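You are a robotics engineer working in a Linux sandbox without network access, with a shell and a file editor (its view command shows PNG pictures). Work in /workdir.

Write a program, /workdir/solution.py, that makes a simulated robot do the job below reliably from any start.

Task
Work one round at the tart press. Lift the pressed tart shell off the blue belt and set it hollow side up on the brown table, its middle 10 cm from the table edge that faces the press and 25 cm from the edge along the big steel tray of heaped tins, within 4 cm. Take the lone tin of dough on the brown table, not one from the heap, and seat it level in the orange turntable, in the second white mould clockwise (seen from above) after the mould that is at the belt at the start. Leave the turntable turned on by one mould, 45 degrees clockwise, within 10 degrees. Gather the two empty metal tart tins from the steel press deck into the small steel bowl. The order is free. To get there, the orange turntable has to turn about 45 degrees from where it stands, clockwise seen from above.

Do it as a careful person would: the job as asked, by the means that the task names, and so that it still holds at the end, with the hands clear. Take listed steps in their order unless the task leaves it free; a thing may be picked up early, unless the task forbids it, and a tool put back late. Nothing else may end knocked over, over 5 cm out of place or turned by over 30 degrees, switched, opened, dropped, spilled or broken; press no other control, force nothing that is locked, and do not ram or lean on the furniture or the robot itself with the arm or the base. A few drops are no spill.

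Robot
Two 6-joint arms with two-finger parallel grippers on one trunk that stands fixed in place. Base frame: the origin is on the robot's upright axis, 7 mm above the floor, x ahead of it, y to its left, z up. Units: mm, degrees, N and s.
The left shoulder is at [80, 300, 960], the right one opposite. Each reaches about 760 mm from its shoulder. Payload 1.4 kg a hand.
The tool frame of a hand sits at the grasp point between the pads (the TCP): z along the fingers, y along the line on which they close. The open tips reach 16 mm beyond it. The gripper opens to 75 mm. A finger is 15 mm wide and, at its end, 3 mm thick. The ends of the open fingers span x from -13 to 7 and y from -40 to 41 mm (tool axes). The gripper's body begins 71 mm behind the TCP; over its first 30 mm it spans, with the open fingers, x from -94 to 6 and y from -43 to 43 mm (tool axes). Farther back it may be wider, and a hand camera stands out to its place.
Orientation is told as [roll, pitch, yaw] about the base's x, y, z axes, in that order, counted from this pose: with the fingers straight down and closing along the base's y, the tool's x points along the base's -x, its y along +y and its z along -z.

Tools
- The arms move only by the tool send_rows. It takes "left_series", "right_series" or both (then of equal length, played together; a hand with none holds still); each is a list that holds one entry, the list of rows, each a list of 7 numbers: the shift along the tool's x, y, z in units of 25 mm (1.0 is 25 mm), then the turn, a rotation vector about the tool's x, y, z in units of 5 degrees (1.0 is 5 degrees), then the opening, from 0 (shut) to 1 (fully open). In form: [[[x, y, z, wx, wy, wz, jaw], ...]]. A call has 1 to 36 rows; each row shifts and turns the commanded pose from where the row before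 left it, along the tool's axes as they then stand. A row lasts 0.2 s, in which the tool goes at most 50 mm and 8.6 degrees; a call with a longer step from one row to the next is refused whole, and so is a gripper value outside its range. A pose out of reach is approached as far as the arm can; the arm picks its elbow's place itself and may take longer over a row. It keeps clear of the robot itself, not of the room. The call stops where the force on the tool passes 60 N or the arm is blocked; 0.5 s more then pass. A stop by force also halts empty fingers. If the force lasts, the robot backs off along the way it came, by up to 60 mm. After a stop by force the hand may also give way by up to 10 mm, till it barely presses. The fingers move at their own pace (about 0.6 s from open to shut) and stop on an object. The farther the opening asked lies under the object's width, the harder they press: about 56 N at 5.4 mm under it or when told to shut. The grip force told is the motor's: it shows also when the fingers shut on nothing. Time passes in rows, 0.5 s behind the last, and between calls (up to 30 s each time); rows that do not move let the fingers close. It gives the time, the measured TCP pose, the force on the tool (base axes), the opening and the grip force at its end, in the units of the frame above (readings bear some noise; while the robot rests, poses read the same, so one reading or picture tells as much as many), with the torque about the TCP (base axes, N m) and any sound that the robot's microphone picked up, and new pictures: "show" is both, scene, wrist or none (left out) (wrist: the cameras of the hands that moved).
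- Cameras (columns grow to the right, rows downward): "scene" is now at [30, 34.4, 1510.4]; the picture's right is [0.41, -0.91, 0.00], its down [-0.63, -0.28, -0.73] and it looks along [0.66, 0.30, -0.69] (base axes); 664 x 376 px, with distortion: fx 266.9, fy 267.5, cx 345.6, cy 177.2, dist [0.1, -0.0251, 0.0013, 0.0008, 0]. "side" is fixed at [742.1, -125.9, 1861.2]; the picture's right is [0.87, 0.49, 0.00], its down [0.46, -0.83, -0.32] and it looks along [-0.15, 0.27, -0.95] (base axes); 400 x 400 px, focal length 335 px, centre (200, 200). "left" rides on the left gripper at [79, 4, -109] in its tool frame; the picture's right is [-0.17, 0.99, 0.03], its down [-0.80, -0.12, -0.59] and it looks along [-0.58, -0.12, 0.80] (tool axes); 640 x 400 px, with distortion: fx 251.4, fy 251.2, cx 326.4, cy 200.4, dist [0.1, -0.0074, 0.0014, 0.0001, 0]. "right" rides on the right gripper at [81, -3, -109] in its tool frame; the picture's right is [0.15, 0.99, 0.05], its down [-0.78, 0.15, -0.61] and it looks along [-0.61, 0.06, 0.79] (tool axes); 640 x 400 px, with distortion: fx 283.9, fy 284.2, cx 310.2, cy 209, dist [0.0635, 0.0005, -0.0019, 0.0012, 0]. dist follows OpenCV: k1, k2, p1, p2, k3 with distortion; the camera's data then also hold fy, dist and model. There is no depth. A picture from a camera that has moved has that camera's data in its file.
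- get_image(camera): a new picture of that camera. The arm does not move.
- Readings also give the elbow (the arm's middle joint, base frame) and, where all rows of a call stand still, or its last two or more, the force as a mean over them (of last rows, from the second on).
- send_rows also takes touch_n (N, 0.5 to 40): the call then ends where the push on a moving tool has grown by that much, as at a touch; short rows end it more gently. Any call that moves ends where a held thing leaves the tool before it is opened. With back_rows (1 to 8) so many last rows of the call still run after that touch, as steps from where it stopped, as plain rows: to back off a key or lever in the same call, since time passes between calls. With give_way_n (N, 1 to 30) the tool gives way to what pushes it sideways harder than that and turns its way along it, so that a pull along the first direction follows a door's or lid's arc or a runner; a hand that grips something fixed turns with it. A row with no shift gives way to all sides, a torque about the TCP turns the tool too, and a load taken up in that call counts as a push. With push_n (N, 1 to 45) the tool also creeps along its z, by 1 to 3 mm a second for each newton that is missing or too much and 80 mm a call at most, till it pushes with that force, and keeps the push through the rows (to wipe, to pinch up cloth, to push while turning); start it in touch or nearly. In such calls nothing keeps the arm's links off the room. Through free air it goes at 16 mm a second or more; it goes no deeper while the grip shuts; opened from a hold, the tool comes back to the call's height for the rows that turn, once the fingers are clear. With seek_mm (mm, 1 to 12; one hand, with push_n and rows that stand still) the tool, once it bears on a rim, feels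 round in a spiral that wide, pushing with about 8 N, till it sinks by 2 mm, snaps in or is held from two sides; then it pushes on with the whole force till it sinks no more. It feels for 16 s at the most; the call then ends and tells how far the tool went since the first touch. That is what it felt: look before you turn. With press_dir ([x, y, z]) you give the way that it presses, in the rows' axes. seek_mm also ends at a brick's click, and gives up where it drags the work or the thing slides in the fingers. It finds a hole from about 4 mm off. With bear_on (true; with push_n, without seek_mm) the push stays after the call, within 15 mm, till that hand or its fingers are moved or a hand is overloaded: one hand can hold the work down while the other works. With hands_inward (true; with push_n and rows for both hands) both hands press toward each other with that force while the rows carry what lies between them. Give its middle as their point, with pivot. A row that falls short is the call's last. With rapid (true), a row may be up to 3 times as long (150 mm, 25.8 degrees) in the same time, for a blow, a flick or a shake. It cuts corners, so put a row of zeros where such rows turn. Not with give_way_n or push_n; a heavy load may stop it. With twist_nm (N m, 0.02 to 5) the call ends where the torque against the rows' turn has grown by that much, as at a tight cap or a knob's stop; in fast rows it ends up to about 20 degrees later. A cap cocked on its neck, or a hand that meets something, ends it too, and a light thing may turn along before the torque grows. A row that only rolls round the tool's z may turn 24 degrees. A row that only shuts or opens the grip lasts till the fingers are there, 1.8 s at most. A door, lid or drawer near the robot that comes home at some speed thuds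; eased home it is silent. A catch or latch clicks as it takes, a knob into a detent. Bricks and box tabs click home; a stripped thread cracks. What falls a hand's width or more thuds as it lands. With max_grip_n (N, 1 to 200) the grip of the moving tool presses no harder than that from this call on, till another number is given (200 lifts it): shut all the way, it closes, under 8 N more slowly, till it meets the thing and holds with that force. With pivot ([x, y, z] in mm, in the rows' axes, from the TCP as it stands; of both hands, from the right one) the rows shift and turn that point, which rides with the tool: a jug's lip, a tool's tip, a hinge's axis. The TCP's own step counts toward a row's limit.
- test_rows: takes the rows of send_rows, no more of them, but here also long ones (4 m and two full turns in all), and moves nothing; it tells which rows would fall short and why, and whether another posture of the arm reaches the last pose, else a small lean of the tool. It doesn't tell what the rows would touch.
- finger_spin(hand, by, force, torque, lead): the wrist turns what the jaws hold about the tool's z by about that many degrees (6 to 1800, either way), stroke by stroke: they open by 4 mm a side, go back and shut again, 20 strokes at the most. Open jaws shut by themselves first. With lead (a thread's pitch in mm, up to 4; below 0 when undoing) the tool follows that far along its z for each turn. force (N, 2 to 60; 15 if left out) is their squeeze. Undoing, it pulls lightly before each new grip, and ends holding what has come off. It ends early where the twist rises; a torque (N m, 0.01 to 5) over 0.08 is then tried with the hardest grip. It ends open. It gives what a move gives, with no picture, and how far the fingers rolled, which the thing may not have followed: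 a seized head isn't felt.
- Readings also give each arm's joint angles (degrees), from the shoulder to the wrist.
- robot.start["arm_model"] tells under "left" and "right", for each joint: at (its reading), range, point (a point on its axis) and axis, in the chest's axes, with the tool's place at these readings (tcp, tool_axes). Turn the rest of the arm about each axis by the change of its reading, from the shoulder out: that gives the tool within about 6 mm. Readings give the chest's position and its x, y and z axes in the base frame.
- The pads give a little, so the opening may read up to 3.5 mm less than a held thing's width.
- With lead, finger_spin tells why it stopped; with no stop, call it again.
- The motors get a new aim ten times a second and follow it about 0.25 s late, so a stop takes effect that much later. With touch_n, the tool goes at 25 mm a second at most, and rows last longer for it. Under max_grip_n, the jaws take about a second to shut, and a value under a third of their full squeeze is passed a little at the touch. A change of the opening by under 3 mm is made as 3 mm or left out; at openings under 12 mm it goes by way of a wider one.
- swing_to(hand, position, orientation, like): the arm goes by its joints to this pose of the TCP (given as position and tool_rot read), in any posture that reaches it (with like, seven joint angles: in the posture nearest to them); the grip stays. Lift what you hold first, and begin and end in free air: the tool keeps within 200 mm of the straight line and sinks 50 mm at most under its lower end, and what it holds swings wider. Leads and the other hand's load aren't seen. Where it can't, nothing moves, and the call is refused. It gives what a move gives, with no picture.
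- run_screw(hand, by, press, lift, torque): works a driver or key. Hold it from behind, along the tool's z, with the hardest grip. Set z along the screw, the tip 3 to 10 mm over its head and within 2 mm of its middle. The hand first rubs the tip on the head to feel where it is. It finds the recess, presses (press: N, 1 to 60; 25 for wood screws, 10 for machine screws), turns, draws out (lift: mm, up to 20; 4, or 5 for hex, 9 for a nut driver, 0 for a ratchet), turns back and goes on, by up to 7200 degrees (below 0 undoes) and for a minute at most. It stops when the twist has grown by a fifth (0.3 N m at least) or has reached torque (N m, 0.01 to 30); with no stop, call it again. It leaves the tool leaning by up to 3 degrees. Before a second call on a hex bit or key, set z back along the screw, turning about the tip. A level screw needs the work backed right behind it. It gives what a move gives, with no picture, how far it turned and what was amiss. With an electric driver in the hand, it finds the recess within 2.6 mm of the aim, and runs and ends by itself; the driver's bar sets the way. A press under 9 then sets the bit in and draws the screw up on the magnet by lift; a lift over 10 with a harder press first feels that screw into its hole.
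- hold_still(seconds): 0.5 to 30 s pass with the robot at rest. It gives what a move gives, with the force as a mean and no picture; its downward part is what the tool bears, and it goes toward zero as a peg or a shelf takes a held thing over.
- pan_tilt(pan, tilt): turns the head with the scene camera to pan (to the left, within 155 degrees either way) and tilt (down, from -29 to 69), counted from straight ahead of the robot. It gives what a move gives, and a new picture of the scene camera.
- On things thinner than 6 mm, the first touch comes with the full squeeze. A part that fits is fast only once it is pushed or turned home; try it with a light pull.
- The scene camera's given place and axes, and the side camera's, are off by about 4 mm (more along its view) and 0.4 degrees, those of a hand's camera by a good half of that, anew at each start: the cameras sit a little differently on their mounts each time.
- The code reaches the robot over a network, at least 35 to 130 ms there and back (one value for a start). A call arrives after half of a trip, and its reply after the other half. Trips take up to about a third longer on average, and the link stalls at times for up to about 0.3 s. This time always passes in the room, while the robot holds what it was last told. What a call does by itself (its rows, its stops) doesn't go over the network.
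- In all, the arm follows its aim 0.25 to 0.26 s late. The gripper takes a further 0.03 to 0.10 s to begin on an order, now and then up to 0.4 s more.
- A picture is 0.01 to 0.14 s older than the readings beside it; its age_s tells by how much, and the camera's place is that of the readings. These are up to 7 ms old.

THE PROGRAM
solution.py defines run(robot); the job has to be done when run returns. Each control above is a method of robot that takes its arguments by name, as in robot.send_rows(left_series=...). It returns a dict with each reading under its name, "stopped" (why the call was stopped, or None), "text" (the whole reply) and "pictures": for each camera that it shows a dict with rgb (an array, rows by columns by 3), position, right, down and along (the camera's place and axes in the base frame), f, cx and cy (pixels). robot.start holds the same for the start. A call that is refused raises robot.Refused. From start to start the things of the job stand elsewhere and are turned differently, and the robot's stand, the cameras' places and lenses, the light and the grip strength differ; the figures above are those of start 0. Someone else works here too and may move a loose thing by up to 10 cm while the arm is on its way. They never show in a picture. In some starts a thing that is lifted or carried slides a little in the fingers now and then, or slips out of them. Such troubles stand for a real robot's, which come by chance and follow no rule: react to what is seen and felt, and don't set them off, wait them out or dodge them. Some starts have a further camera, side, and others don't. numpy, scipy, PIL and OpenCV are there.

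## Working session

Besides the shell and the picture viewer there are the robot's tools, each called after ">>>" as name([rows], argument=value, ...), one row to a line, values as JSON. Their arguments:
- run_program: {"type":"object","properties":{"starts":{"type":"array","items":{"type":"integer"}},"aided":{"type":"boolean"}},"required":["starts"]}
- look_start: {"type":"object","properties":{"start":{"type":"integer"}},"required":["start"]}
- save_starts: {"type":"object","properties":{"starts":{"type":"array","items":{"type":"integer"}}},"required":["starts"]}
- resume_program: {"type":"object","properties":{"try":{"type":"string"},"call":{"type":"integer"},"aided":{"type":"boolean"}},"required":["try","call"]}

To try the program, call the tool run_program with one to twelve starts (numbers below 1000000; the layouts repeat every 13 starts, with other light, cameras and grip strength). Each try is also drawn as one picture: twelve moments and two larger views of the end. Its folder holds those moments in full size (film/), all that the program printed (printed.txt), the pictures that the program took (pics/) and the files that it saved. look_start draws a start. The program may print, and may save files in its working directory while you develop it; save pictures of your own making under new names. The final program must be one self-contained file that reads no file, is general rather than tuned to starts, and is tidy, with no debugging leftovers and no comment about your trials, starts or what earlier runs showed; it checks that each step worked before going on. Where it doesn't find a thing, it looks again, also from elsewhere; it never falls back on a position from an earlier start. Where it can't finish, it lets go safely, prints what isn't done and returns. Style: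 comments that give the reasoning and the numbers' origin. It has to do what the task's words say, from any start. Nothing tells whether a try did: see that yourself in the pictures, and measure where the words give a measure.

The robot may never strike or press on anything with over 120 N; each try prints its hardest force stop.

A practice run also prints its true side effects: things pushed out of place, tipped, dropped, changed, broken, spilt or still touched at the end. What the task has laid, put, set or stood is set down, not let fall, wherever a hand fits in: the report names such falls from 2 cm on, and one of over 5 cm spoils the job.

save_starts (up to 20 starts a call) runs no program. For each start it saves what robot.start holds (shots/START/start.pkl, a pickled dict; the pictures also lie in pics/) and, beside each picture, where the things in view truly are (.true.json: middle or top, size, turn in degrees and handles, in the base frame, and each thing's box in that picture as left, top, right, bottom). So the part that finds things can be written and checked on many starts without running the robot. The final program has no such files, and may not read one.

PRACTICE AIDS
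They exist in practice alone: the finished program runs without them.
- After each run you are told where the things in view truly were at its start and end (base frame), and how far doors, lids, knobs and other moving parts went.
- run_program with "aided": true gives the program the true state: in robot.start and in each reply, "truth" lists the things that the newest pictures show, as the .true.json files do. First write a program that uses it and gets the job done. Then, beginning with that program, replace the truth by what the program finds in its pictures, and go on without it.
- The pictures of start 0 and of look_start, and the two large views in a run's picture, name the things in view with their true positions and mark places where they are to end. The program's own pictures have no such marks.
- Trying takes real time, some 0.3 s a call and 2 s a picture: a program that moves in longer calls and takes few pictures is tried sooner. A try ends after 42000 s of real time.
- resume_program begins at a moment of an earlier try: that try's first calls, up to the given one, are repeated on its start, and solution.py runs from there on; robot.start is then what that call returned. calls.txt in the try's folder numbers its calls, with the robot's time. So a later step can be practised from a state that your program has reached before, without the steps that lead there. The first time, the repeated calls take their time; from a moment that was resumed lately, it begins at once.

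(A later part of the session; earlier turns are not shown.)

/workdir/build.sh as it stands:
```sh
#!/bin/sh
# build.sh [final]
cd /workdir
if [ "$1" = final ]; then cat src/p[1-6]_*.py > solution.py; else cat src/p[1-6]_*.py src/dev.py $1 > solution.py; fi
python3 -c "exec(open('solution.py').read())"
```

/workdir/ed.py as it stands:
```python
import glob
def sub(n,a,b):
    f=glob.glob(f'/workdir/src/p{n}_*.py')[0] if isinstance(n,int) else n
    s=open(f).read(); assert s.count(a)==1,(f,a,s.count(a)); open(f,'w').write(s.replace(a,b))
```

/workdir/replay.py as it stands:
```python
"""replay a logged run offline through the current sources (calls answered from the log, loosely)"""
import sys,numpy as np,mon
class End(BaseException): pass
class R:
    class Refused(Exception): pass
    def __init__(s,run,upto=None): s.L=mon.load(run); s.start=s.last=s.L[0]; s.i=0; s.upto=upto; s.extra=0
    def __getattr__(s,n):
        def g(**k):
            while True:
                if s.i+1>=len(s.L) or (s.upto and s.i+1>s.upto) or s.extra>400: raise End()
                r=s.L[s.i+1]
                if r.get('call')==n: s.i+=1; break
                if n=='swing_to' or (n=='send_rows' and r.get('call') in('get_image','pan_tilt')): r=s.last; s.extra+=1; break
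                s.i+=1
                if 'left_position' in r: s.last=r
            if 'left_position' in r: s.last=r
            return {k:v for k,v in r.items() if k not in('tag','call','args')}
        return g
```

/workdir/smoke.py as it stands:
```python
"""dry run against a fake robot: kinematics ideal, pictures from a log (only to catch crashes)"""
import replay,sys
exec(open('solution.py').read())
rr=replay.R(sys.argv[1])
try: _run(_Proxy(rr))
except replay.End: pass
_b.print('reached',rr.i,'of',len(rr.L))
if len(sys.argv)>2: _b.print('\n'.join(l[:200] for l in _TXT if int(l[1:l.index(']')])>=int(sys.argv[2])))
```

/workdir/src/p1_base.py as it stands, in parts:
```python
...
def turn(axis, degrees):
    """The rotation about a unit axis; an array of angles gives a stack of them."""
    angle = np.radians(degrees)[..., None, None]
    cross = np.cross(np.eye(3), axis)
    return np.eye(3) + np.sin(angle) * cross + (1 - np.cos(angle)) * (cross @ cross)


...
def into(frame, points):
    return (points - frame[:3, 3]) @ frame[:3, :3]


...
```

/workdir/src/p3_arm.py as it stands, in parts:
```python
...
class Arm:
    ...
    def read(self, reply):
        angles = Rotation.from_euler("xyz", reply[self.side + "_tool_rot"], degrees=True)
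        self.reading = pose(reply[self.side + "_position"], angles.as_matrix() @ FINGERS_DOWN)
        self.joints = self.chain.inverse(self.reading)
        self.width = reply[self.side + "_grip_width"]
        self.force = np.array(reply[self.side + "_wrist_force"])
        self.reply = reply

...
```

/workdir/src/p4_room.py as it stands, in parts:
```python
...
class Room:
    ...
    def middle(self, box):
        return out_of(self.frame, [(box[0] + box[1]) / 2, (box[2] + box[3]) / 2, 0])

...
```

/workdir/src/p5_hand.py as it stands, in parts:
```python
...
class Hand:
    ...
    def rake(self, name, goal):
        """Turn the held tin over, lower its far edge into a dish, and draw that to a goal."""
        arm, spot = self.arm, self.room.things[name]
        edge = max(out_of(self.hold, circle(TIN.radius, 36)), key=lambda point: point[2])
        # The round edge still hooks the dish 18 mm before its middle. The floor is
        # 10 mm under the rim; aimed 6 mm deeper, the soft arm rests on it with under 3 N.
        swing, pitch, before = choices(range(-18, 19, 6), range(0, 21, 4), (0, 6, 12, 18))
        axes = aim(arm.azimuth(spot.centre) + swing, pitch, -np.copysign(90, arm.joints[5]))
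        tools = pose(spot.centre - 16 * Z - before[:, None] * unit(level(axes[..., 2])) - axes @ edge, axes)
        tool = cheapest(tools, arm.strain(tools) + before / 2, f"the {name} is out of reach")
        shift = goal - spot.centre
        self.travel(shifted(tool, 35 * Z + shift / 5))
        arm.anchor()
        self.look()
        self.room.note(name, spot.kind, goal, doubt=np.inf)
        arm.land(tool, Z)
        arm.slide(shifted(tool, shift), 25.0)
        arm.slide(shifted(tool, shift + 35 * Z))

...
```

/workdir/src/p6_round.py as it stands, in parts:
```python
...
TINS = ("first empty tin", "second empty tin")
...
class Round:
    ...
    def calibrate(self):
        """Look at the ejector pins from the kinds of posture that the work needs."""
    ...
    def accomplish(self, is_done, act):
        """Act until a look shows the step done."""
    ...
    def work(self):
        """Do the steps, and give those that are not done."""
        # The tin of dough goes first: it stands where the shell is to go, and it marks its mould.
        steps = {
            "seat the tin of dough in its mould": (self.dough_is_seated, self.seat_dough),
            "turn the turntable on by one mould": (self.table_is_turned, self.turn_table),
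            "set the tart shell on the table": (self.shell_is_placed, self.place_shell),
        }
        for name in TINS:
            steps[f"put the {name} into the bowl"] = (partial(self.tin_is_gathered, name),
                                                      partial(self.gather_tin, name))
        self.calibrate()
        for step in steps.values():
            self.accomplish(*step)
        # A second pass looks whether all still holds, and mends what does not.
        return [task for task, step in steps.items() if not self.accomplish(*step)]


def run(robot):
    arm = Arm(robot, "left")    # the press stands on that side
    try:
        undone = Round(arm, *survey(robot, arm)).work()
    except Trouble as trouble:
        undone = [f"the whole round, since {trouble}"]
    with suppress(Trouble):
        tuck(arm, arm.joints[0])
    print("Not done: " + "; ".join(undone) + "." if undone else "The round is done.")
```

View /workdir/tmp/a.png

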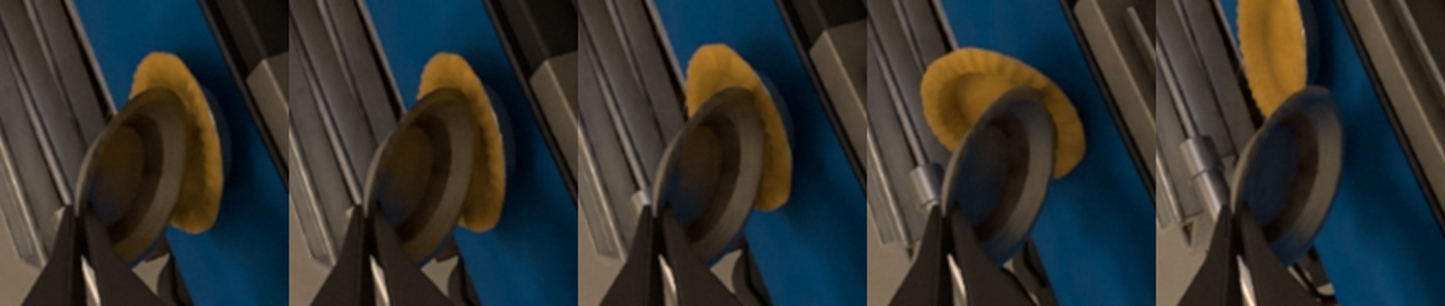

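```bash
cd /workdir && python3 - <<'E'
from ed import sub
sub(5,'''        # The round edge still hooks the dish 18 mm before its middle. The floor is
        # 10 mm under the rim; aimed 6 mm deeper, the soft arm rests on it with under 3 N.
''','''        # The round edge still hooks the dish 18 mm before its middle. It should only brush
        # the floor, 10 mm under the rim, or the dish tips; the stretched arm stops 2 mm short.
''')
sub(5,'spot.centre - 16 * Z - before','spot.centre - 12 * Z - before')
s=open('src/p6_round.py').read()
old=s[s.index('        # The tin of dough goes first'):s.index('def run(robot)')]
sub(6,old,'''        front_tin, rear_tin = (
            (f"put the {name} into the bowl", partial(self.tin_is_gathered, name), partial(self.gather_tin, name))
            for name in sorted(TINS, key=lambda name: into(self.room.frame, self.room.things[name].centre)[1]))
        # The front tin lies on the dough's way. The dough stands where the shell is to go, and
        # it marks its mould during the turn. The rear tin may be needed as a rake for the shell.
        steps = [front_tin,
                 ("seat the tin of dough in its mould", self.dough_is_seated, self.seat_dough),
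                 ("turn the turntable on by one mould", self.table_is_turned, self.turn_table),
                 ("set the tart shell on the table", self.shell_is_placed, self.place_shell),
                 rear_tin]
        self.calibrate()
        for _, is_done, act in steps:
            self.accomplish(is_done, act)
        # A second pass looks whether all still holds, and mends what does not.
        return [task for task, is_done, act in steps if not self.accomplish(is_done, act)]


''')
E
./build.sh; python3 smoke.py runs/013_start21 | tail -1
```

```text
reached 182 of 183
```

>>> run_program(starts=[47,48,49,50,51,56,57,59,60,69,70,72])

```text
start 47: the program ran to its end; ended at 377 s after 197 calls; force stops 0; side effects: none; picture: runs/029_start47/film.png
truly, at the start (base frame, mm): tart shell middle [816.0, 228.0, 875.0], turned -146.0 degrees; brown table top [753.0, -81.0, 810.0], turned -139.0 degrees; tin of dough middle [679.0, 54.0, 817.0], turned -83.0 degrees; front mould top [475.0, 420.0, 867.0], turned -139.0 degrees; orange turntable middle [572.0, 514.0, 850.0], turned to -0.0 degrees (shut 0.0, open 360.0); browned tart tin middle [552.0, 273.0, 816.0], turned -139.0 degrees; small steel bowl middle [659.0, -163.0, 840.0], turned 148.0 degrees; browned tart tin middle [653.0, 277.0, 816.0], turned -64.0 degrees; tin of dough middle [353.0, -299.0, 843.0], turned 46.0 degrees; tin of dough middle [305.0, -268.0, 827.0], turned 116.0 degrees; tin of dough middle [282.0, -249.0, 833.0], turned -76.0 degrees; tin of dough middle [294.0, -324.0, 808.0], turned -1.0 degrees; tin of dough middle [353.0, -266.0, 822.0], turned -177.0 degrees; tin of dough middle [300.0, -322.0, 793.0], turned 65.0 degrees; tin of dough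 middle [387.0, -341.0, 842.0], turned 86.0 degrees; tin of dough middle [340.0, -381.0, 837.0], turned 134.0 degrees
truly, at the end (base frame, mm): tart shell middle [716.0, 43.0, 817.0], turned -156.0 degrees; brown table top [753.0, -81.0, 810.0], turned -139.0 degrees; tin of dough middle [438.0, 515.0, 874.0], turned -89.0 degrees; front mould top [437.0, 515.0, 867.0], turned 176.0 degrees; orange turntable middle [572.0, 514.0, 850.0], turned to 44.5 degrees (shut 0.0, open 360.0); browned tart tin middle [657.0, -162.0, 820.0], turned 179.0 degrees; small steel bowl middle [657.0, -162.0, 840.0], turned 148.0 degrees; browned tart tin middle [657.0, -162.0, 824.0], turned -145.0 degrees; tin of dough middle [353.0, -299.0, 843.0], turned 46.0 degrees; tin of dough middle [305.0, -268.0, 827.0], turned 116.0 degrees; tin of dough middle [282.0, -249.0, 833.0], turned -76.0 degrees; tin of dough middle [294.0, -324.0, 808.0], turned -1.0 degrees; tin of dough middle [353.0, -266.0, 822.0], turned -177.0 degrees; tin of dough middle [300.0, -322.0, 793.0], turned 65.0 degrees; tin of dough middle [387.0, -341.0, 842.0], turned 86.0 degrees; tin of dough middle [340.0, -381.0, 837.0], turned 134.0 degrees
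truly, parts that move: orange turntable turns from 0 (shut) to 360 (open) degrees: -0 at the start, -0 to 44.5 on the way, 44.5 at the end; third ejector pin slides from 0 (shut) to 14 (open) mm: -0 at the start, -0 to -0 on the way, -0 at the end; second ejector pin slides from 0 (shut) to 14 (open) mm: -0 at the start, -0 to -0 on the way, -0 at the end
Trouble: the second empty tin is nowhere to be seen.
Trouble: the second empty tin is nowhere to be seen.
Not done: put the second empty tin into the bowl.

start 48: the program ran to its end; ended at 262 s after 153 calls; force stops 0; side effects: none; picture: runs/029_start48/film.png
truly, at the start (base frame, mm): tart shell middle [773.0, 305.0, 859.0], turned -131.0 degrees; brown table top [758.0, 16.0, 794.0], turned -128.0 degrees; tin of dough middle [670.0, 131.0, 801.0], turned 170.0 degrees; front mould top [391.0, 456.0, 851.0], turned -128.0 degrees; orange turntable middle [469.0, 566.0, 835.0], turned to -0.0 degrees (shut 0.0, open 360.0); browned tart tin middle [472.0, 344.0, 801.0], turned -129.0 degrees; small steel bowl middle [672.0, -34.0, 824.0], turned -146.0 degrees; browned tart tin middle [609.0, 336.0, 801.0], turned 51.0 degrees; tin of dough middle [406.0, -273.0, 827.0], turned 57.0 degrees; tin of dough middle [446.0, -308.0, 826.0], turned 97.0 degrees; tin of dough middle [408.0, -357.0, 821.0], turned 145.0 degrees; tin of dough middle [409.0, -357.0, 806.0], turned -127.0 degrees; tin of dough middle [459.0, -244.0, 842.0], turned -97.0 degrees; tin of dough middle [454.0, -297.0, 806.0], turned -135.0 degrees; tin of dough middle [353.0, -252.0, 811.0], turned 127.0 degrees; tin of dough middle [399.0, -240.0, 806.0], turned -166.0 degrees
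truly, at the end (base frame, mm): tart shell middle [717.0, 128.0, 801.0], turned -145.0 degrees; brown table top [758.0, 16.0, 794.0], turned -128.0 degrees; tin of dough middle [334.0, 549.0, 858.0], turned 163.0 degrees; front mould top [335.0, 549.0, 851.0], turned -176.0 degrees; orange turntable middle [469.0, 566.0, 835.0], turned to 47.4 degrees (shut 0.0, open 360.0); browned tart tin middle [672.0, -34.0, 805.0], turned 162.0 degrees; small steel bowl middle [672.0, -34.0, 824.0], turned -146.0 degrees; browned tart tin middle [672.0, -34.0, 809.0], turned -18.0 degrees; tin of dough middle [406.0, -273.0, 827.0], turned 57.0 degrees; tin of dough middle [446.0, -308.0, 826.0], turned 97.0 degrees; tin of dough middle [408.0, -357.0, 821.0], turned 145.0 degrees; tin of dough middle [409.0, -357.0, 806.0], turned -127.0 degrees; tin of dough middle [459.0, -244.0, 842.0], turned -97.0 degrees; tin of dough middle [454.0, -297.0, 806.0], turned -135.0 degrees; tin of dough middle [353.0, -252.0, 811.0], turned 127.0 degrees; tin of dough middle [399.0, -240.0, 806.0], turned -166.0 degrees
truly, parts that move: orange turntable turns from 0 (shut) to 360 (open) degrees: -0 at the start, -0 to 47.4 on the way, 47.4 at the end; third ejector pin slides from 0 (shut) to 14 (open) mm: -0 at the start, -0 to -0 on the way, -0 at the end; second ejector pin slides from 0 (shut) to 14 (open) mm: -0 at the start, -0 to -0 on the way, -0 at the end
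The round is done.

start 49: the program ran to its end; ended at 257 s after 143 calls; force stops 0; side effects: none; picture: runs/029_start49/film.png
truly, at the start (base frame, mm): tart shell middle [801.0, 249.0, 856.0], turned -141.0 degrees; brown table top [754.0, -61.0, 791.0], turned -135.0 degrees; tin of dough middle [668.0, 70.0, 798.0], turned -170.0 degrees; front mould top [440.0, 419.0, 848.0], turned -135.0 degrees; orange turntable middle [530.0, 519.0, 832.0], turned to -0.0 degrees (shut 0.0, open 360.0); browned tart tin middle [492.0, 296.0, 798.0], turned 132.0 degrees; small steel bowl middle [688.0, -119.0, 821.0], turned 3.0 degrees; browned tart tin middle [639.0, 285.0, 798.0], turned -74.0 degrees; tin of dough middle [427.0, -284.0, 839.0], turned -103.0 degrees; tin of dough middle [371.0, -307.0, 824.0], turned 50.0 degrees; tin of dough middle [399.0, -255.0, 819.0], turned -54.0 degrees; tin of dough middle [407.0, -346.0, 823.0], turned 90.0 degrees; tin of dough middle [443.0, -291.0, 814.0], turned 7.0 degrees; tin of dough middle [368.0, -274.0, 804.0], turned -173.0 degrees; tin of dough middle [417.0, -336.0, 804.0], turned -142.0 degrees; tin of dough middle [480.0, -347.0, 847.0], turned -54.0 degrees
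truly, at the end (base frame, mm): tart shell middle [729.0, 51.0, 798.0], turned -164.0 degrees; brown table top [754.0, -61.0, 791.0], turned -135.0 degrees; tin of dough middle [395.0, 512.0, 856.0], turned -179.0 degrees; front mould top [395.0, 511.0, 848.0], turned -179.0 degrees; orange turntable middle [530.0, 519.0, 832.0], turned to 44.6 degrees (shut 0.0, open 360.0); browned tart tin middle [683.0, -117.0, 802.0], turned 94.0 degrees; small steel bowl middle [683.0, -117.0, 821.0], turned 2.0 degrees; browned tart tin middle [682.0, -117.0, 806.0], turned -121.0 degrees; tin of dough middle [427.0, -284.0, 839.0], turned -103.0 degrees; tin of dough middle [371.0, -307.0, 824.0], turned 50.0 degrees; tin of dough middle [399.0, -255.0, 819.0], turned -54.0 degrees; tin of dough middle [407.0, -346.0, 823.0], turned 90.0 degrees; tin of dough middle [443.0, -291.0, 814.0], turned 7.0 degrees; tin of dough middle [368.0, -274.0, 804.0], turned -173.0 degrees; tin of dough middle [417.0, -336.0, 804.0], turned -142.0 degrees; tin of dough middle [480.0, -347.0, 847.0], turned -54.0 degrees
truly, parts that move: orange turntable turns from 0 (shut) to 360 (open) degrees: -0 at the start, -0 to 44.6 on the way, 44.6 at the end; third ejector pin slides from 0 (shut) to 14 (open) mm: -0 at the start, -0 to -0 on the way, -0 at the end; second ejector pin slides from 0 (shut) to 14 (open) mm: -0 at the start, -0 to -0 on the way, -0 at the end
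The round is done.

start 50: the program ran to its end; ended at 260 s after 146 calls; force stops 0; side effects: none; picture: runs/029_start50/film.png
truly, at the start (base frame, mm): tart shell middle [760.0, 261.0, 860.0], turned -137.0 degrees; brown table top [742.0, -44.0, 795.0], turned -132.0 degrees; tin of dough middle [637.0, 47.0, 802.0], turned 94.0 degrees; front mould top [404.0, 419.0, 852.0], turned -132.0 degrees; orange turntable middle [489.0, 524.0, 835.0], turned to -0.0 degrees (shut 0.0, open 360.0); browned tart tin middle [459.0, 295.0, 801.0], turned -22.0 degrees; small steel bowl middle [683.0, -113.0, 825.0], turned -128.0 degrees; browned tart tin middle [604.0, 287.0, 801.0], turned -138.0 degrees; tin of dough middle [427.0, -285.0, 842.0], turned -102.0 degrees; tin of dough middle [372.0, -310.0, 828.0], turned 53.0 degrees; tin of dough middle [410.0, -347.0, 827.0], turned 93.0 degrees; tin of dough middle [398.0, -256.0, 822.0], turned -51.0 degrees; tin of dough middle [443.0, -290.0, 817.0], turned 9.0 degrees; tin of dough middle [368.0, -277.0, 807.0], turned -170.0 degrees; tin of dough middle [419.0, -336.0, 807.0], turned -139.0 degrees; tin of dough middle [483.0, -344.0, 850.0], turned -51.0 degrees
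truly, at the end (base frame, mm): tart shell middle [707.0, 73.0, 802.0], turned -155.0 degrees; brown table top [742.0, -44.0, 795.0], turned -132.0 degrees; tin of dough middle [356.0, 510.0, 859.0], turned 92.0 degrees; front mould top [355.0, 510.0, 852.0], turned -177.0 degrees; orange turntable middle [489.0, 524.0, 835.0], turned to 45.3 degrees (shut 0.0, open 360.0); browned tart tin middle [682.0, -111.0, 805.0], turned -88.0 degrees; small steel bowl middle [682.0, -111.0, 825.0], turned -128.0 degrees; browned tart tin middle [682.0, -111.0, 809.0], turned 164.0 degrees; tin of dough middle [427.0, -285.0, 842.0], turned -102.0 degrees; tin of dough middle [372.0, -310.0, 828.0], turned 53.0 degrees; tin of dough middle [410.0, -347.0, 827.0], turned 93.0 degrees; tin of dough middle [398.0, -256.0, 822.0], turned -51.0 degrees; tin of dough middle [443.0, -290.0, 817.0], turned 9.0 degrees; tin of dough middle [368.0, -277.0, 807.0], turned -170.0 degrees; tin of dough middle [419.0, -336.0, 807.0], turned -139.0 degrees; tin of dough middle [483.0, -344.0, 850.0], turned -51.0 degrees
truly, parts that move: orange turntable turns from 0 (shut) to 360 (open) degrees: -0 at the start, -0 to 45.3 on the way, 45.3 at the end; third ejector pin slides from 0 (shut) to 14 (open) mm: -0 at the start, -0 to -0 on the way, -0 at the end; second ejector pin slides from 0 (shut) to 14 (open) mm: -0 at the start, -0 to -0 on the way, -0 at the end
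The round is done.

start 51: the program ran to its end; ended at 277 s after 163 calls; force stops 0; side effects: none; picture: runs/029_start51/film.png
truly, at the start (base frame, mm): tart shell middle [747.0, 311.0, 855.0], turned -135.0 degrees; brown table top [706.0, 18.0, 790.0], turned -133.0 degrees; tin of dough middle [636.0, 158.0, 798.0], turned -18.0 degrees; front mould top [376.0, 486.0, 848.0], turned -133.0 degrees; orange turntable middle [462.0, 589.0, 831.0], turned to -0.0 degrees (shut 0.0, open 360.0); browned tart tin middle [468.0, 348.0, 797.0], turned -133.0 degrees; small steel bowl middle [620.0, 1.0, 821.0], turned 24.0 degrees; browned tart tin middle [568.0, 363.0, 797.0], turned -58.0 degrees; tin of dough middle [442.0, -278.0, 846.0], turned -52.0 degrees; tin of dough middle [370.0, -280.0, 823.0], turned 92.0 degrees; tin of dough middle [451.0, -291.0, 832.0], turned 90.0 degrees; tin of dough middle [444.0, -351.0, 845.0], turned 71.0 degrees; tin of dough middle [379.0, -269.0, 803.0], turned -140.0 degrees; tin of dough middle [401.0, -363.0, 820.0], turned 61.0 degrees; tin of dough middle [450.0, -263.0, 817.0], turned 156.0 degrees; tin of dough middle [403.0, -351.0, 803.0], turned 60.0 degrees
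truly, at the end (base frame, mm): tart shell middle [672.0, 133.0, 798.0], turned -152.0 degrees; brown table top [706.0, 18.0, 790.0], turned -133.0 degrees; tin of dough middle [328.0, 579.0, 855.0], turned -24.0 degrees; front mould top [327.0, 579.0, 848.0], turned -179.0 degrees; orange turntable middle [462.0, 589.0, 831.0], turned to 45.7 degrees (shut 0.0, open 360.0); browned tart tin middle [618.0, 1.0, 801.0], turned -170.0 degrees; small steel bowl middle [618.0, 1.0, 821.0], turned 23.0 degrees; browned tart tin middle [617.0, 2.0, 806.0], turned -100.0 degrees; tin of dough middle [442.0, -278.0, 846.0], turned -52.0 degrees; tin of dough middle [370.0, -280.0, 823.0], turned 92.0 degrees; tin of dough middle [451.0, -291.0, 832.0], turned 90.0 degrees; tin of dough middle [444.0, -351.0, 845.0], turned 71.0 degrees; tin of dough middle [379.0, -269.0, 803.0], turned -140.0 degrees; tin of dough middle [401.0, -363.0, 820.0], turned 61.0 degrees; tin of dough middle [450.0, -263.0, 817.0], turned 156.0 degrees; tin of dough middle [403.0, -351.0, 803.0], turned 60.0 degrees
truly, parts that move: orange turntable turns from 0 (shut) to 360 (open) degrees: -0 at the start, -0 to 45.7 on the way, 45.7 at the end; third ejector pin slides from 0 (shut) to 14 (open) mm: -0 at the start, -0 to -0 on the way, -0 at the end; second ejector pin slides from 0 (shut) to 14 (open) mm: -0 at the start, -0 to -0 on the way, -0 at the end
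Trouble: the tin of dough does not show where it was.
Trouble: the tart shell does not show where it was.
The round is done.

start 56: the program ran to its end; ended at 234 s after 138 calls; force stops 0; side effects: none; picture: runs/029_start56/film.png
truly, at the start (base frame, mm): tart shell middle [770.0, 255.0, 873.0], turned -135.0 degrees; brown table top [740.0, -41.0, 808.0], turned -132.0 degrees; tin of dough middle [679.0, 87.0, 815.0], turned 178.0 degrees; front mould top [403.0, 422.0, 865.0], turned -132.0 degrees; orange turntable middle [488.0, 527.0, 849.0], turned to -0.0 degrees (shut 0.0, open 360.0); browned tart tin middle [497.0, 286.0, 815.0], turned -132.0 degrees; small steel bowl middle [620.0, -74.0, 838.0], turned 45.0 degrees; browned tart tin middle [597.0, 302.0, 815.0], turned -57.0 degrees; tin of dough middle [319.0, -282.0, 825.0], turned 123.0 degrees; tin of dough middle [294.0, -266.0, 832.0], turned -69.0 degrees; tin of dough middle [371.0, -307.0, 841.0], turned 53.0 degrees; tin of dough middle [315.0, -338.0, 806.0], turned 6.0 degrees; tin of dough middle [366.0, -273.0, 821.0], turned -170.0 degrees; tin of dough middle [255.0, -283.0, 806.0], turned 11.0 degrees; tin of dough middle [325.0, -213.0, 850.0], turned 177.0 degrees; tin of dough middle [320.0, -336.0, 792.0], turned 72.0 degrees
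truly, at the end (base frame, mm): tart shell middle [704.0, 72.0, 815.0], turned -144.0 degrees; brown table top [740.0, -41.0, 808.0], turned -132.0 degrees; tin of dough middle [353.0, 517.0, 873.0], turned 176.0 degrees; front mould top [353.0, 518.0, 865.0], turned -179.0 degrees; orange turntable middle [488.0, 527.0, 849.0], turned to 47.0 degrees (shut 0.0, open 360.0); browned tart tin middle [617.0, -73.0, 819.0], turned 170.0 degrees; small steel bowl middle [617.0, -73.0, 838.0], turned 45.0 degrees; browned tart tin middle [617.0, -73.0, 823.0], turned -118.0 degrees; tin of dough middle [319.0, -282.0, 825.0], turned 123.0 degrees; tin of dough middle [294.0, -266.0, 832.0], turned -69.0 degrees; tin of dough middle [371.0, -307.0, 841.0], turned 53.0 degrees; tin of dough middle [315.0, -338.0, 806.0], turned 6.0 degrees; tin of dough middle [366.0, -273.0, 821.0], turned -170.0 degrees; tin of dough middle [255.0, -283.0, 806.0], turned 11.0 degrees; tin of dough middle [325.0, -213.0, 850.0], turned 177.0 degrees; tin of dough middle [320.0, -336.0, 792.0], turned 72.0 degrees
truly, parts that move: orange turntable turns from 0 (shut) to 360 (open) degrees: -0 at the start, -0 to 47 on the way, 47 at the end; third ejector pin slides from 0 (shut) to 14 (open) mm: -0 at the start, -0 to -0 on the way, -0 at the end; second ejector pin slides from 0 (shut) to 14 (open) mm: -0 at the start, -0 to -0 on the way, -0 at the end
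The round is done.

start 57: the program ran to its end; ended at 264 s after 155 calls; force stops 0; side effects: none; picture: runs/029_start57/film.png
truly, at the start (base frame, mm): tart shell middle [429.0, 750.0, 860.0], turned -89.0 degrees; brown table top [604.0, 506.0, 795.0], turned -91.0 degrees; tin of dough middle [473.0, 530.0, 803.0], turned 53.0 degrees; front mould top [45.0, 631.0, 853.0], turned -91.0 degrees; orange turntable middle [40.0, 766.0, 836.0], turned to -0.0 degrees (shut 0.0, open 360.0); browned tart tin middle [191.0, 576.0, 802.0], turned 96.0 degrees; small steel bowl middle [536.0, 401.0, 826.0], turned -111.0 degrees; browned tart tin middle [274.0, 674.0, 802.0], turned -33.0 degrees; dough crumb middle [109.0, 615.0, 835.0], turned -91.0 degrees; second ejector pin middle [139.0, 674.0, 841.0], slid to -0.0 (shut 0.0, open 14.0); third ejector pin middle [45.0, 631.0, 841.0], slid to -0.0 (shut 0.0, open 14.0); first ejector pin middle [174.0, 771.0, 841.0], slid to -0.0 (shut 0.0, open 14.0); fourth ejector pin middle [-52.0, 667.0, 841.0], slid to -0.0 (shut 0.0, open 14.0); sweep arm middle [142.0, 859.0, 888.0], slid to 0.0 (shut 0.0, open 130.0); eighth ejector pin middle [131.0, 865.0, 841.0], slid to -0.0 (shut 0.0, open 14.0); slotted guard door middle [33.0, 836.0, 995.0], turned to 0.0 degrees (shut 0.0, open 110.0)
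truly, at the end (base frame, mm): tart shell middle [506.0, 571.0, 803.0], turned -107.0 degrees; brown table top [604.0, 506.0, 795.0], turned -91.0 degrees; tin of dough middle [-52.0, 668.0, 860.0], turned 66.0 degrees; front mould top [-53.0, 668.0, 853.0], turned -137.0 degrees; orange turntable middle [40.0, 766.0, 836.0], turned to 45.8 degrees (shut 0.0, open 360.0); browned tart tin middle [536.0, 401.0, 806.0], turned 40.0 degrees; small steel bowl middle [536.0, 401.0, 826.0], turned -111.0 degrees; browned tart tin middle [534.0, 398.0, 812.0], turned -89.0 degrees; tin of dough middle [410.0, 241.0, 808.0], turned 93.0 degrees; tin of dough middle [410.0, 232.0, 794.0], turned -145.0 degrees; tin of dough middle [399.0, 4.0, 794.0], turned 52.0 degrees; tin of dough middle [407.0, 234.0, 779.0], turned -20.0 degrees; tin of dough middle [481.0, 2.0, 793.0], turned 47.0 degrees; tin of dough middle [409.0, 9.0, 779.0], turned -100.0 degrees; tin of dough middle [409.0, 10.0, 765.0], turned 4.0 degrees; tin of dough middle [407.0, 231.0, 765.0], turned 62.0 degrees
truly, parts that move: orange turntable turns from 0 (shut) to 360 (open) degrees: -0 at the start, -0 to 45.8 on the way, 45.8 at the end; second ejector pin slides from 0 (shut) to 14 (open) mm: -0 at the start, -0 to -0 on the way, -0 at the end; third ejector pin slides from 0 (shut) to 14 (open) mm: -0 at the start, -0 to -0 on the way, -0 at the end; first ejector pin slides from 0 (shut) to 14 (open) mm: -0 at the start, -0 to -0 on the way, -0 at the end; fourth ejector pin slides from 0 (shut) to 14 (open) mm: -0 at the start, -0 to -0 on the way, -0 at the end; sweep arm slides from 0 (shut) to 130 (open) mm: 0 at the start, 0 to 0 on the way, 0 at the end; eighth ejector pin slides from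 0 (shut) to 14 (open) mm: -0 at the start, -0 to -0 on the way, -0 at the end; slotted guard door turns from 0 (shut) to 110 (open) degrees: 0 at the start, 0 to 0 on the way, 0 at the end
The round is done.

start 59: the program ran to its end; ended at 264 s after 149 calls; force stops 0; side effects: none; picture: runs/029_start59/film.png
truly, at the start (base frame, mm): tart shell middle [806.0, 235.0, 857.0], turned -135.0 degrees; brown table top [763.0, -74.0, 792.0], turned -135.0 degrees; tin of dough middle [692.0, 67.0, 799.0], turned -58.0 degrees; front mould top [450.0, 405.0, 849.0], turned -135.0 degrees; orange turntable middle [540.0, 506.0, 833.0], turned to -0.0 degrees (shut 0.0, open 360.0); browned tart tin middle [537.0, 265.0, 799.0], turned -135.0 degrees; small steel bowl middle [681.0, -99.0, 822.0], turned -53.0 degrees; browned tart tin middle [637.0, 276.0, 799.0], turned -60.0 degrees; tin of dough middle [437.0, -298.0, 839.0], turned -105.0 degrees; tin of dough middle [381.0, -321.0, 825.0], turned 50.0 degrees; tin of dough middle [409.0, -269.0, 819.0], turned -54.0 degrees; tin of dough middle [378.0, -287.0, 804.0], turned -173.0 degrees; tin of dough middle [417.0, -360.0, 824.0], turned 90.0 degrees; tin of dough middle [452.0, -304.0, 815.0], turned 6.0 degrees; tin of dough middle [426.0, -350.0, 804.0], turned -142.0 degrees; tin of dough middle [330.0, -294.0, 809.0], turned 120.0 degrees
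truly, at the end (base frame, mm): tart shell middle [721.0, 49.0, 799.0], turned -159.0 degrees; brown table top [763.0, -74.0, 792.0], turned -135.0 degrees; tin of dough middle [404.0, 501.0, 856.0], turned -72.0 degrees; front mould top [405.0, 500.0, 849.0], turned 179.0 degrees; orange turntable middle [540.0, 506.0, 833.0], turned to 45.7 degrees (shut 0.0, open 360.0); browned tart tin middle [678.0, -99.0, 803.0], turned 155.0 degrees; small steel bowl middle [678.0, -99.0, 822.0], turned -54.0 degrees; browned tart tin middle [678.0, -99.0, 807.0], turned -98.0 degrees; tin of dough middle [437.0, -298.0, 839.0], turned -105.0 degrees; tin of dough middle [381.0, -321.0, 825.0], turned 50.0 degrees; tin of dough middle [409.0, -269.0, 819.0], turned -54.0 degrees; tin of dough middle [378.0, -287.0, 804.0], turned -173.0 degrees; tin of dough middle [417.0, -360.0, 824.0], turned 90.0 degrees; tin of dough middle [452.0, -304.0, 815.0], turned 6.0 degrees; tin of dough middle [426.0, -350.0, 804.0], turned -142.0 degrees; tin of dough middle [330.0, -294.0, 809.0], turned 120.0 degrees
truly, parts that move: orange turntable turns from 0 (shut) to 360 (open) degrees: -0 at the start, -0 to 45.7 on the way, 45.7 at the end; third ejector pin slides from 0 (shut) to 14 (open) mm: -0 at the start, -0 to -0 on the way, -0 at the end; fourth ejector pin slides from 0 (shut) to 14 (open) mm: -0 at the start, -0 to -0 on the way, -0 at the end
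The round is done.

start 60: the program ran to its end; ended at 280 s after 168 calls; force stops 0; side effects: none; picture: runs/029_start60/film.png
truly, at the start (base frame, mm): tart shell middle [816.0, 228.0, 875.0], turned -146.0 degrees; brown table top [753.0, -81.0, 810.0], turned -139.0 degrees; tin of dough middle [679.0, 54.0, 817.0], turned -83.0 degrees; front mould top [475.0, 420.0, 867.0], turned -139.0 degrees; orange turntable middle [572.0, 514.0, 850.0], turned to -0.0 degrees (shut 0.0, open 360.0); browned tart tin middle [552.0, 273.0, 816.0], turned -139.0 degrees; small steel bowl middle [659.0, -163.0, 840.0], turned 148.0 degrees; browned tart tin middle [653.0, 277.0, 816.0], turned -64.0 degrees; tin of dough middle [354.0, -299.0, 843.0], turned 46.0 degrees; tin of dough middle [305.0, -268.0, 827.0], turned 116.0 degrees; tin of dough middle [282.0, -249.0, 833.0], turned -76.0 degrees; tin of dough middle [294.0, -324.0, 808.0], turned -1.0 degrees; tin of dough middle [353.0, -266.0, 822.0], turned -177.0 degrees; tin of dough middle [300.0, -322.0, 793.0], turned 65.0 degrees; tin of dough middle [387.0, -341.0, 842.0], turned 86.0 degrees; tin of dough middle [340.0, -381.0, 837.0], turned 134.0 degrees
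truly, at the end (base frame, mm): tart shell middle [719.0, 41.0, 817.0], turned -154.0 degrees; brown table top [753.0, -81.0, 810.0], turned -139.0 degrees; tin of dough middle [435.0, 514.0, 874.0], turned -91.0 degrees; front mould top [437.0, 515.0, 867.0], turned 177.0 degrees; orange turntable middle [572.0, 514.0, 850.0], turned to 44.3 degrees (shut 0.0, open 360.0); browned tart tin middle [658.0, -162.0, 820.0], turned 167.0 degrees; small steel bowl middle [658.0, -162.0, 840.0], turned 149.0 degrees; browned tart tin middle [658.0, -161.0, 825.0], turned -126.0 degrees; tin of dough middle [354.0, -299.0, 843.0], turned 46.0 degrees; tin of dough middle [305.0, -268.0, 827.0], turned 116.0 degrees; tin of dough middle [282.0, -249.0, 833.0], turned -76.0 degrees; tin of dough middle [294.0, -324.0, 808.0], turned -1.0 degrees; tin of dough middle [353.0, -266.0, 822.0], turned -177.0 degrees; tin of dough middle [300.0, -322.0, 793.0], turned 65.0 degrees; tin of dough middle [387.0, -341.0, 842.0], turned 86.0 degrees; tin of dough middle [340.0, -381.0, 837.0], turned 134.0 degrees
truly, parts that move: orange turntable turns from 0 (shut) to 360 (open) degrees: -0 at the start, -0 to 44.3 on the way, 44.3 at the end; third ejector pin slides from 0 (shut) to 14 (open) mm: -0 at the start, -0 to -0 on the way, -0 at the end; second ejector pin slides from 0 (shut) to 14 (open) mm: -0 at the start, -0 to -0 on the way, -0 at the end
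Trouble: the first empty tin does not show where it was.
The round is done.

start 69: the program ran to its end; ended at 261 s after 149 calls; force stops 0; side effects: none; picture: runs/029_start69/film.png
truly, at the start (base frame, mm): tart shell middle [770.0, 255.0, 873.0], turned -135.0 degrees; brown table top [740.0, -41.0, 808.0], turned -132.0 degrees; tin of dough middle [679.0, 87.0, 815.0], turned 178.0 degrees; front mould top [403.0, 422.0, 865.0], turned -132.0 degrees; orange turntable middle [488.0, 527.0, 849.0], turned to -0.0 degrees (shut 0.0, open 360.0); browned tart tin middle [497.0, 286.0, 815.0], turned -132.0 degrees; small steel bowl middle [620.0, -74.0, 838.0], turned 45.0 degrees; browned tart tin middle [597.0, 302.0, 815.0], turned -57.0 degrees; tin of dough middle [319.0, -282.0, 825.0], turned 123.0 degrees; tin of dough middle [294.0, -266.0, 832.0], turned -69.0 degrees; tin of dough middle [371.0, -307.0, 841.0], turned 53.0 degrees; tin of dough middle [315.0, -338.0, 806.0], turned 6.0 degrees; tin of dough middle [366.0, -273.0, 821.0], turned -170.0 degrees; tin of dough middle [325.0, -213.0, 850.0], turned 177.0 degrees; tin of dough middle [255.0, -283.0, 806.0], turned 11.0 degrees; tin of dough middle [320.0, -336.0, 792.0], turned 72.0 degrees
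truly, at the end (base frame, mm): tart shell middle [709.0, 70.0, 815.0], turned -154.0 degrees; brown table top [740.0, -41.0, 808.0], turned -132.0 degrees; tin of dough middle [353.0, 516.0, 873.0], turned 174.0 degrees; front mould top [353.0, 516.0, 865.0], turned -178.0 degrees; orange turntable middle [488.0, 527.0, 849.0], turned to 46.2 degrees (shut 0.0, open 360.0); browned tart tin middle [617.0, -75.0, 819.0], turned 167.0 degrees; small steel bowl middle [618.0, -75.0, 838.0], turned 43.0 degrees; browned tart tin middle [617.0, -75.0, 823.0], turned -120.0 degrees; tin of dough middle [319.0, -282.0, 825.0], turned 123.0 degrees; tin of dough middle [294.0, -266.0, 832.0], turned -69.0 degrees; tin of dough middle [371.0, -307.0, 841.0], turned 53.0 degrees; tin of dough middle [315.0, -338.0, 806.0], turned 6.0 degrees; tin of dough middle [366.0, -273.0, 821.0], turned -170.0 degrees; tin of dough middle [325.0, -213.0, 850.0], turned 177.0 degrees; tin of dough middle [255.0, -283.0, 806.0], turned 11.0 degrees; tin of dough middle [320.0, -336.0, 792.0], turned 72.0 degrees
truly, parts that move: orange turntable turns from 0 (shut) to 360 (open) degrees: -0 at the start, -0.3 to 46.2 on the way, 46.2 at the end; third ejector pin slides from 0 (shut) to 14 (open) mm: -0 at the start, -0 to -0 on the way, -0 at the end; second ejector pin slides from 0 (shut) to 14 (open) mm: -0 at the start, -0 to -0 on the way, -0 at the end
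The round is done.

start 70: the simulator could not run this start; take another

start 72: the program ran to its end; ended at 288 s after 164 calls; force stops 0; side effects: none; picture: runs/029_start72/film.png
truly, at the start (base frame, mm): tart shell middle [806.0, 235.0, 857.0], turned -135.0 degrees; brown table top [763.0, -74.0, 792.0], turned -135.0 degrees; tin of dough middle [692.0, 67.0, 799.0], turned -58.0 degrees; front mould top [450.0, 405.0, 849.0], turned -135.0 degrees; orange turntable middle [540.0, 506.0, 833.0], turned to -0.0 degrees (shut 0.0, open 360.0); browned tart tin middle [537.0, 265.0, 799.0], turned -135.0 degrees; small steel bowl middle [681.0, -99.0, 822.0], turned -53.0 degrees; browned tart tin middle [637.0, 276.0, 799.0], turned -60.0 degrees; tin of dough middle [437.0, -298.0, 839.0], turned -106.0 degrees; tin of dough middle [381.0, -321.0, 825.0], turned 50.0 degrees; tin of dough middle [409.0, -268.0, 819.0], turned -54.0 degrees; tin of dough middle [378.0, -287.0, 804.0], turned -173.0 degrees; tin of dough middle [417.0, -360.0, 824.0], turned 90.0 degrees; tin of dough middle [453.0, -304.0, 815.0], turned 6.0 degrees; tin of dough middle [426.0, -350.0, 804.0], turned -142.0 degrees; tin of dough middle [330.0, -294.0, 809.0], turned 120.0 degrees
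truly, at the end (base frame, mm): tart shell middle [720.0, 44.0, 799.0], turned -143.0 degrees; brown table top [763.0, -74.0, 792.0], turned -135.0 degrees; tin of dough middle [404.0, 499.0, 856.0], turned -65.0 degrees; front mould top [405.0, 497.0, 849.0], turned -179.0 degrees; orange turntable middle [540.0, 506.0, 833.0], turned to 44.4 degrees (shut 0.0, open 360.0); browned tart tin middle [680.0, -99.0, 803.0], turned 162.0 degrees; small steel bowl middle [680.0, -99.0, 822.0], turned -54.0 degrees; browned tart tin middle [680.0, -99.0, 807.0], turned -126.0 degrees; tin of dough middle [437.0, -298.0, 839.0], turned -106.0 degrees; tin of dough middle [381.0, -321.0, 825.0], turned 50.0 degrees; tin of dough middle [409.0, -268.0, 819.0], turned -54.0 degrees; tin of dough middle [378.0, -287.0, 804.0], turned -173.0 degrees; tin of dough middle [417.0, -360.0, 824.0], turned 90.0 degrees; tin of dough middle [453.0, -304.0, 815.0], turned 6.0 degrees; tin of dough middle [426.0, -350.0, 804.0], turned -142.0 degrees; tin of dough middle [330.0, -294.0, 809.0], turned 120.0 degrees
truly, parts that move: orange turntable turns from 0 (shut) to 360 (open) degrees: -0 at the start, -0 to 44.4 on the way, 44.4 at the end; third ejector pin slides from 0 (shut) to 14 (open) mm: -0 at the start, -0 to -0 on the way, -0 at the end; fourth ejector pin slides from 0 (shut) to 14 (open) mm: -0 at the start, -0 to -0 on the way, -0 at the end
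Trouble: the first empty tin does not show where it was.
The round is done.
```

```bash
cd /workdir && ls && wc -l src/* && cat build.sh && cat runs/029_start47/printed.txt | tail -20 && tail -60 runs/029_start47/dbg.txt
```

```text
bench.py
build.sh
e1.py
e10.py
e11.py
e2.py
e3.py
e4.py
e5.py
e6.py
e7.py
e8.py
e9.py
ed.py
goal.py
lay.py
lib0.py
mkbench.py
mon.py
moves.py
old
overviews.pkl
pics
replay.py
runs
shots
sm.py
smoke.py
solution.py
src
start0
summ.py
t1.py
t10.py
t11.py
t12.py
t13.py
t14.py
t15.py
t16.py
t17.py
t18.py
t19.py
t2.py
t20.py
t21.py
t22.py
t23.py
t24.py
t25.py
t26.py
t27.py
t28.py
t29.py
t3.py
t30.py
t31.py
t32.py
t33.py
t34.py
t35.py
t4.py
t5.py
t6.py
t7.py
t8.py
t9.py
tmp
vis0.py
vis1.py
   56 src/dev.py
  119 src/p1_base.py
  237 src/p2_vision.py
  315 src/p3_arm.py
  190 src/p4_room.py
  355 src/p5_hand.py
  276 src/p6_round.py
 1548 total
#!/bin/sh
# build.sh [final]
cd /workdir
if [ "$1" = final ]; then cat src/p[1-6]_*.py > solution.py; else cat src/p[1-6]_*.py src/dev.py $1 > solution.py; fi
python3 -c "exec(open('solution.py').read())"
Trouble: the second empty tin is nowhere to be seen.
Trouble: the second empty tin is nowhere to be seen.
Not done: put the second empty tin into the bowl.
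[130] grip tart shell at [344.9 -26.5  75.8] pitch 31 swing -6 roll 93 elbow 34
[133]  look shell[2.8_2.3_-3._]
[133]  spot tart shell 15 [372.9  -1.   71.2] s 0.87 lean 3 el 35 
[135]   settle 1 [-0.3  1.2 -1.1] F [-7.   1.   1.4]
[136]  look 
[136]  spot tart shell 15 [374.2  -0.9  70.2] s 0.83 lean 2 el 24 
[137]   settle 0 [ 0.4 -0.9  1. ] F [-14.8   2.2   1.2]
[137]   land 1 [ 0.4 -0.9  1. ] F [-14.8   2.2   1.2]
[138]   jaws (12, 4) 11.20 0.00
[139]   settle 0 [-0.2 -1.3  1.6] F [-16.4   2.3   1. ]
[139]   land 1 [-0.2 -1.3  1.6] F [-16.4   2.3   1. ]
[140]   jaws (0, 4) 7.00 4.20
[142]  look 
[142]   hold [-1.  24.2 28. ] [ -0.   65.6 -75.5] w 6.70 
[142] release at [ 415.6 -216.6   21.3] pitch 49 swing -0 roll 88 elbow 35 rim [-18.6   7.2   2.5] tilt 0
[144]  look 
[144]   hold [-1.  24.2 28. ] [ -0.   65.6 -75.5] w 6.70 
[144] release at [ 415.6 -216.6   21.3] pitch 49 swing -0 roll 88 elbow 35 rim [-18.6   7.2   2.5] tilt 0
[146]   settle 0 [0.2 0.6 1.1] F [0.7 1.5 0. ]
[149]   settle 2 [ 2.4 -0.9  2.4] F [ 3.5 -1.7  0.6]
[149]   land 3 [ 2.4 -0.9  2.4] F [ 3.5 -1.7  0.6]
[150]   jaws (16,) 16.50 0.10
[154]  look 
[154]  spot tart shell 15 [ 451.2 -200.7   14.1] s 0.97 lean 1 el 46 
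[156]  look 
[156]  spot second empty tin 15 NONE 
[156]  spot second empty tin 130 NONE 
[160]  spot second empty tin 400 NONE 
[162]  look 
[162]  spot second empty tin 150 NONE 
[164]  look 
[164]  spot second empty tin 150 NONE 
[166]  look pin[-0.7_0.8_-0.3] pin[-1._-0.3_-1.2] pin[-0.5_-0.9_0.5]
[166]  spot second empty tin 150 NONE 
[168]  look 
[168]  spot second empty tin 150 NONE 
[170]  look 
[170]  spot second empty tin 150 NONE 
[170] PRINT Trouble: the second empty tin is nowhere to be seen.
[175]  look pin[-0.6_-0.8_-1._] dough[-0.6_1.4_-0.5]
[175]  spot tin of dough 15 [ -89.4 -101.4   70.4] s 0.86 lean 4 el 72 
[175] turned 44.27
[177]  look shell[-1.9_1.3_1.8]
[177]  spot tart shell 15 [ 450.2 -201.2   13.9] s 0.97 lean 1 el 49 
[179]  look 
[179]  spot second empty tin 15 NONE 
[179]  spot second empty tin 130 NONE 
[183]  spot second empty tin 400 NONE 
[185]  look 
[185]  spot second empty tin 150 NONE 
[187]  look 
[187]  spot second empty tin 150 NONE 
[189]  look pin[-0.9_0.5_-0.1] pin[-1.1_-0.6_-1.5] pin[-0.6_-0.8_0.4]
[189]  spot second empty tin 150 NONE 
[191]  look 
[191]  spot second empty tin 150 NONE 
[193]  look 
[193]  spot second empty tin 150 NONE 
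[193] PRINT Trouble: the second empty tin is nowhere to be seen.
[197] PRINT Not done: put the second empty tin into the bowl.
```

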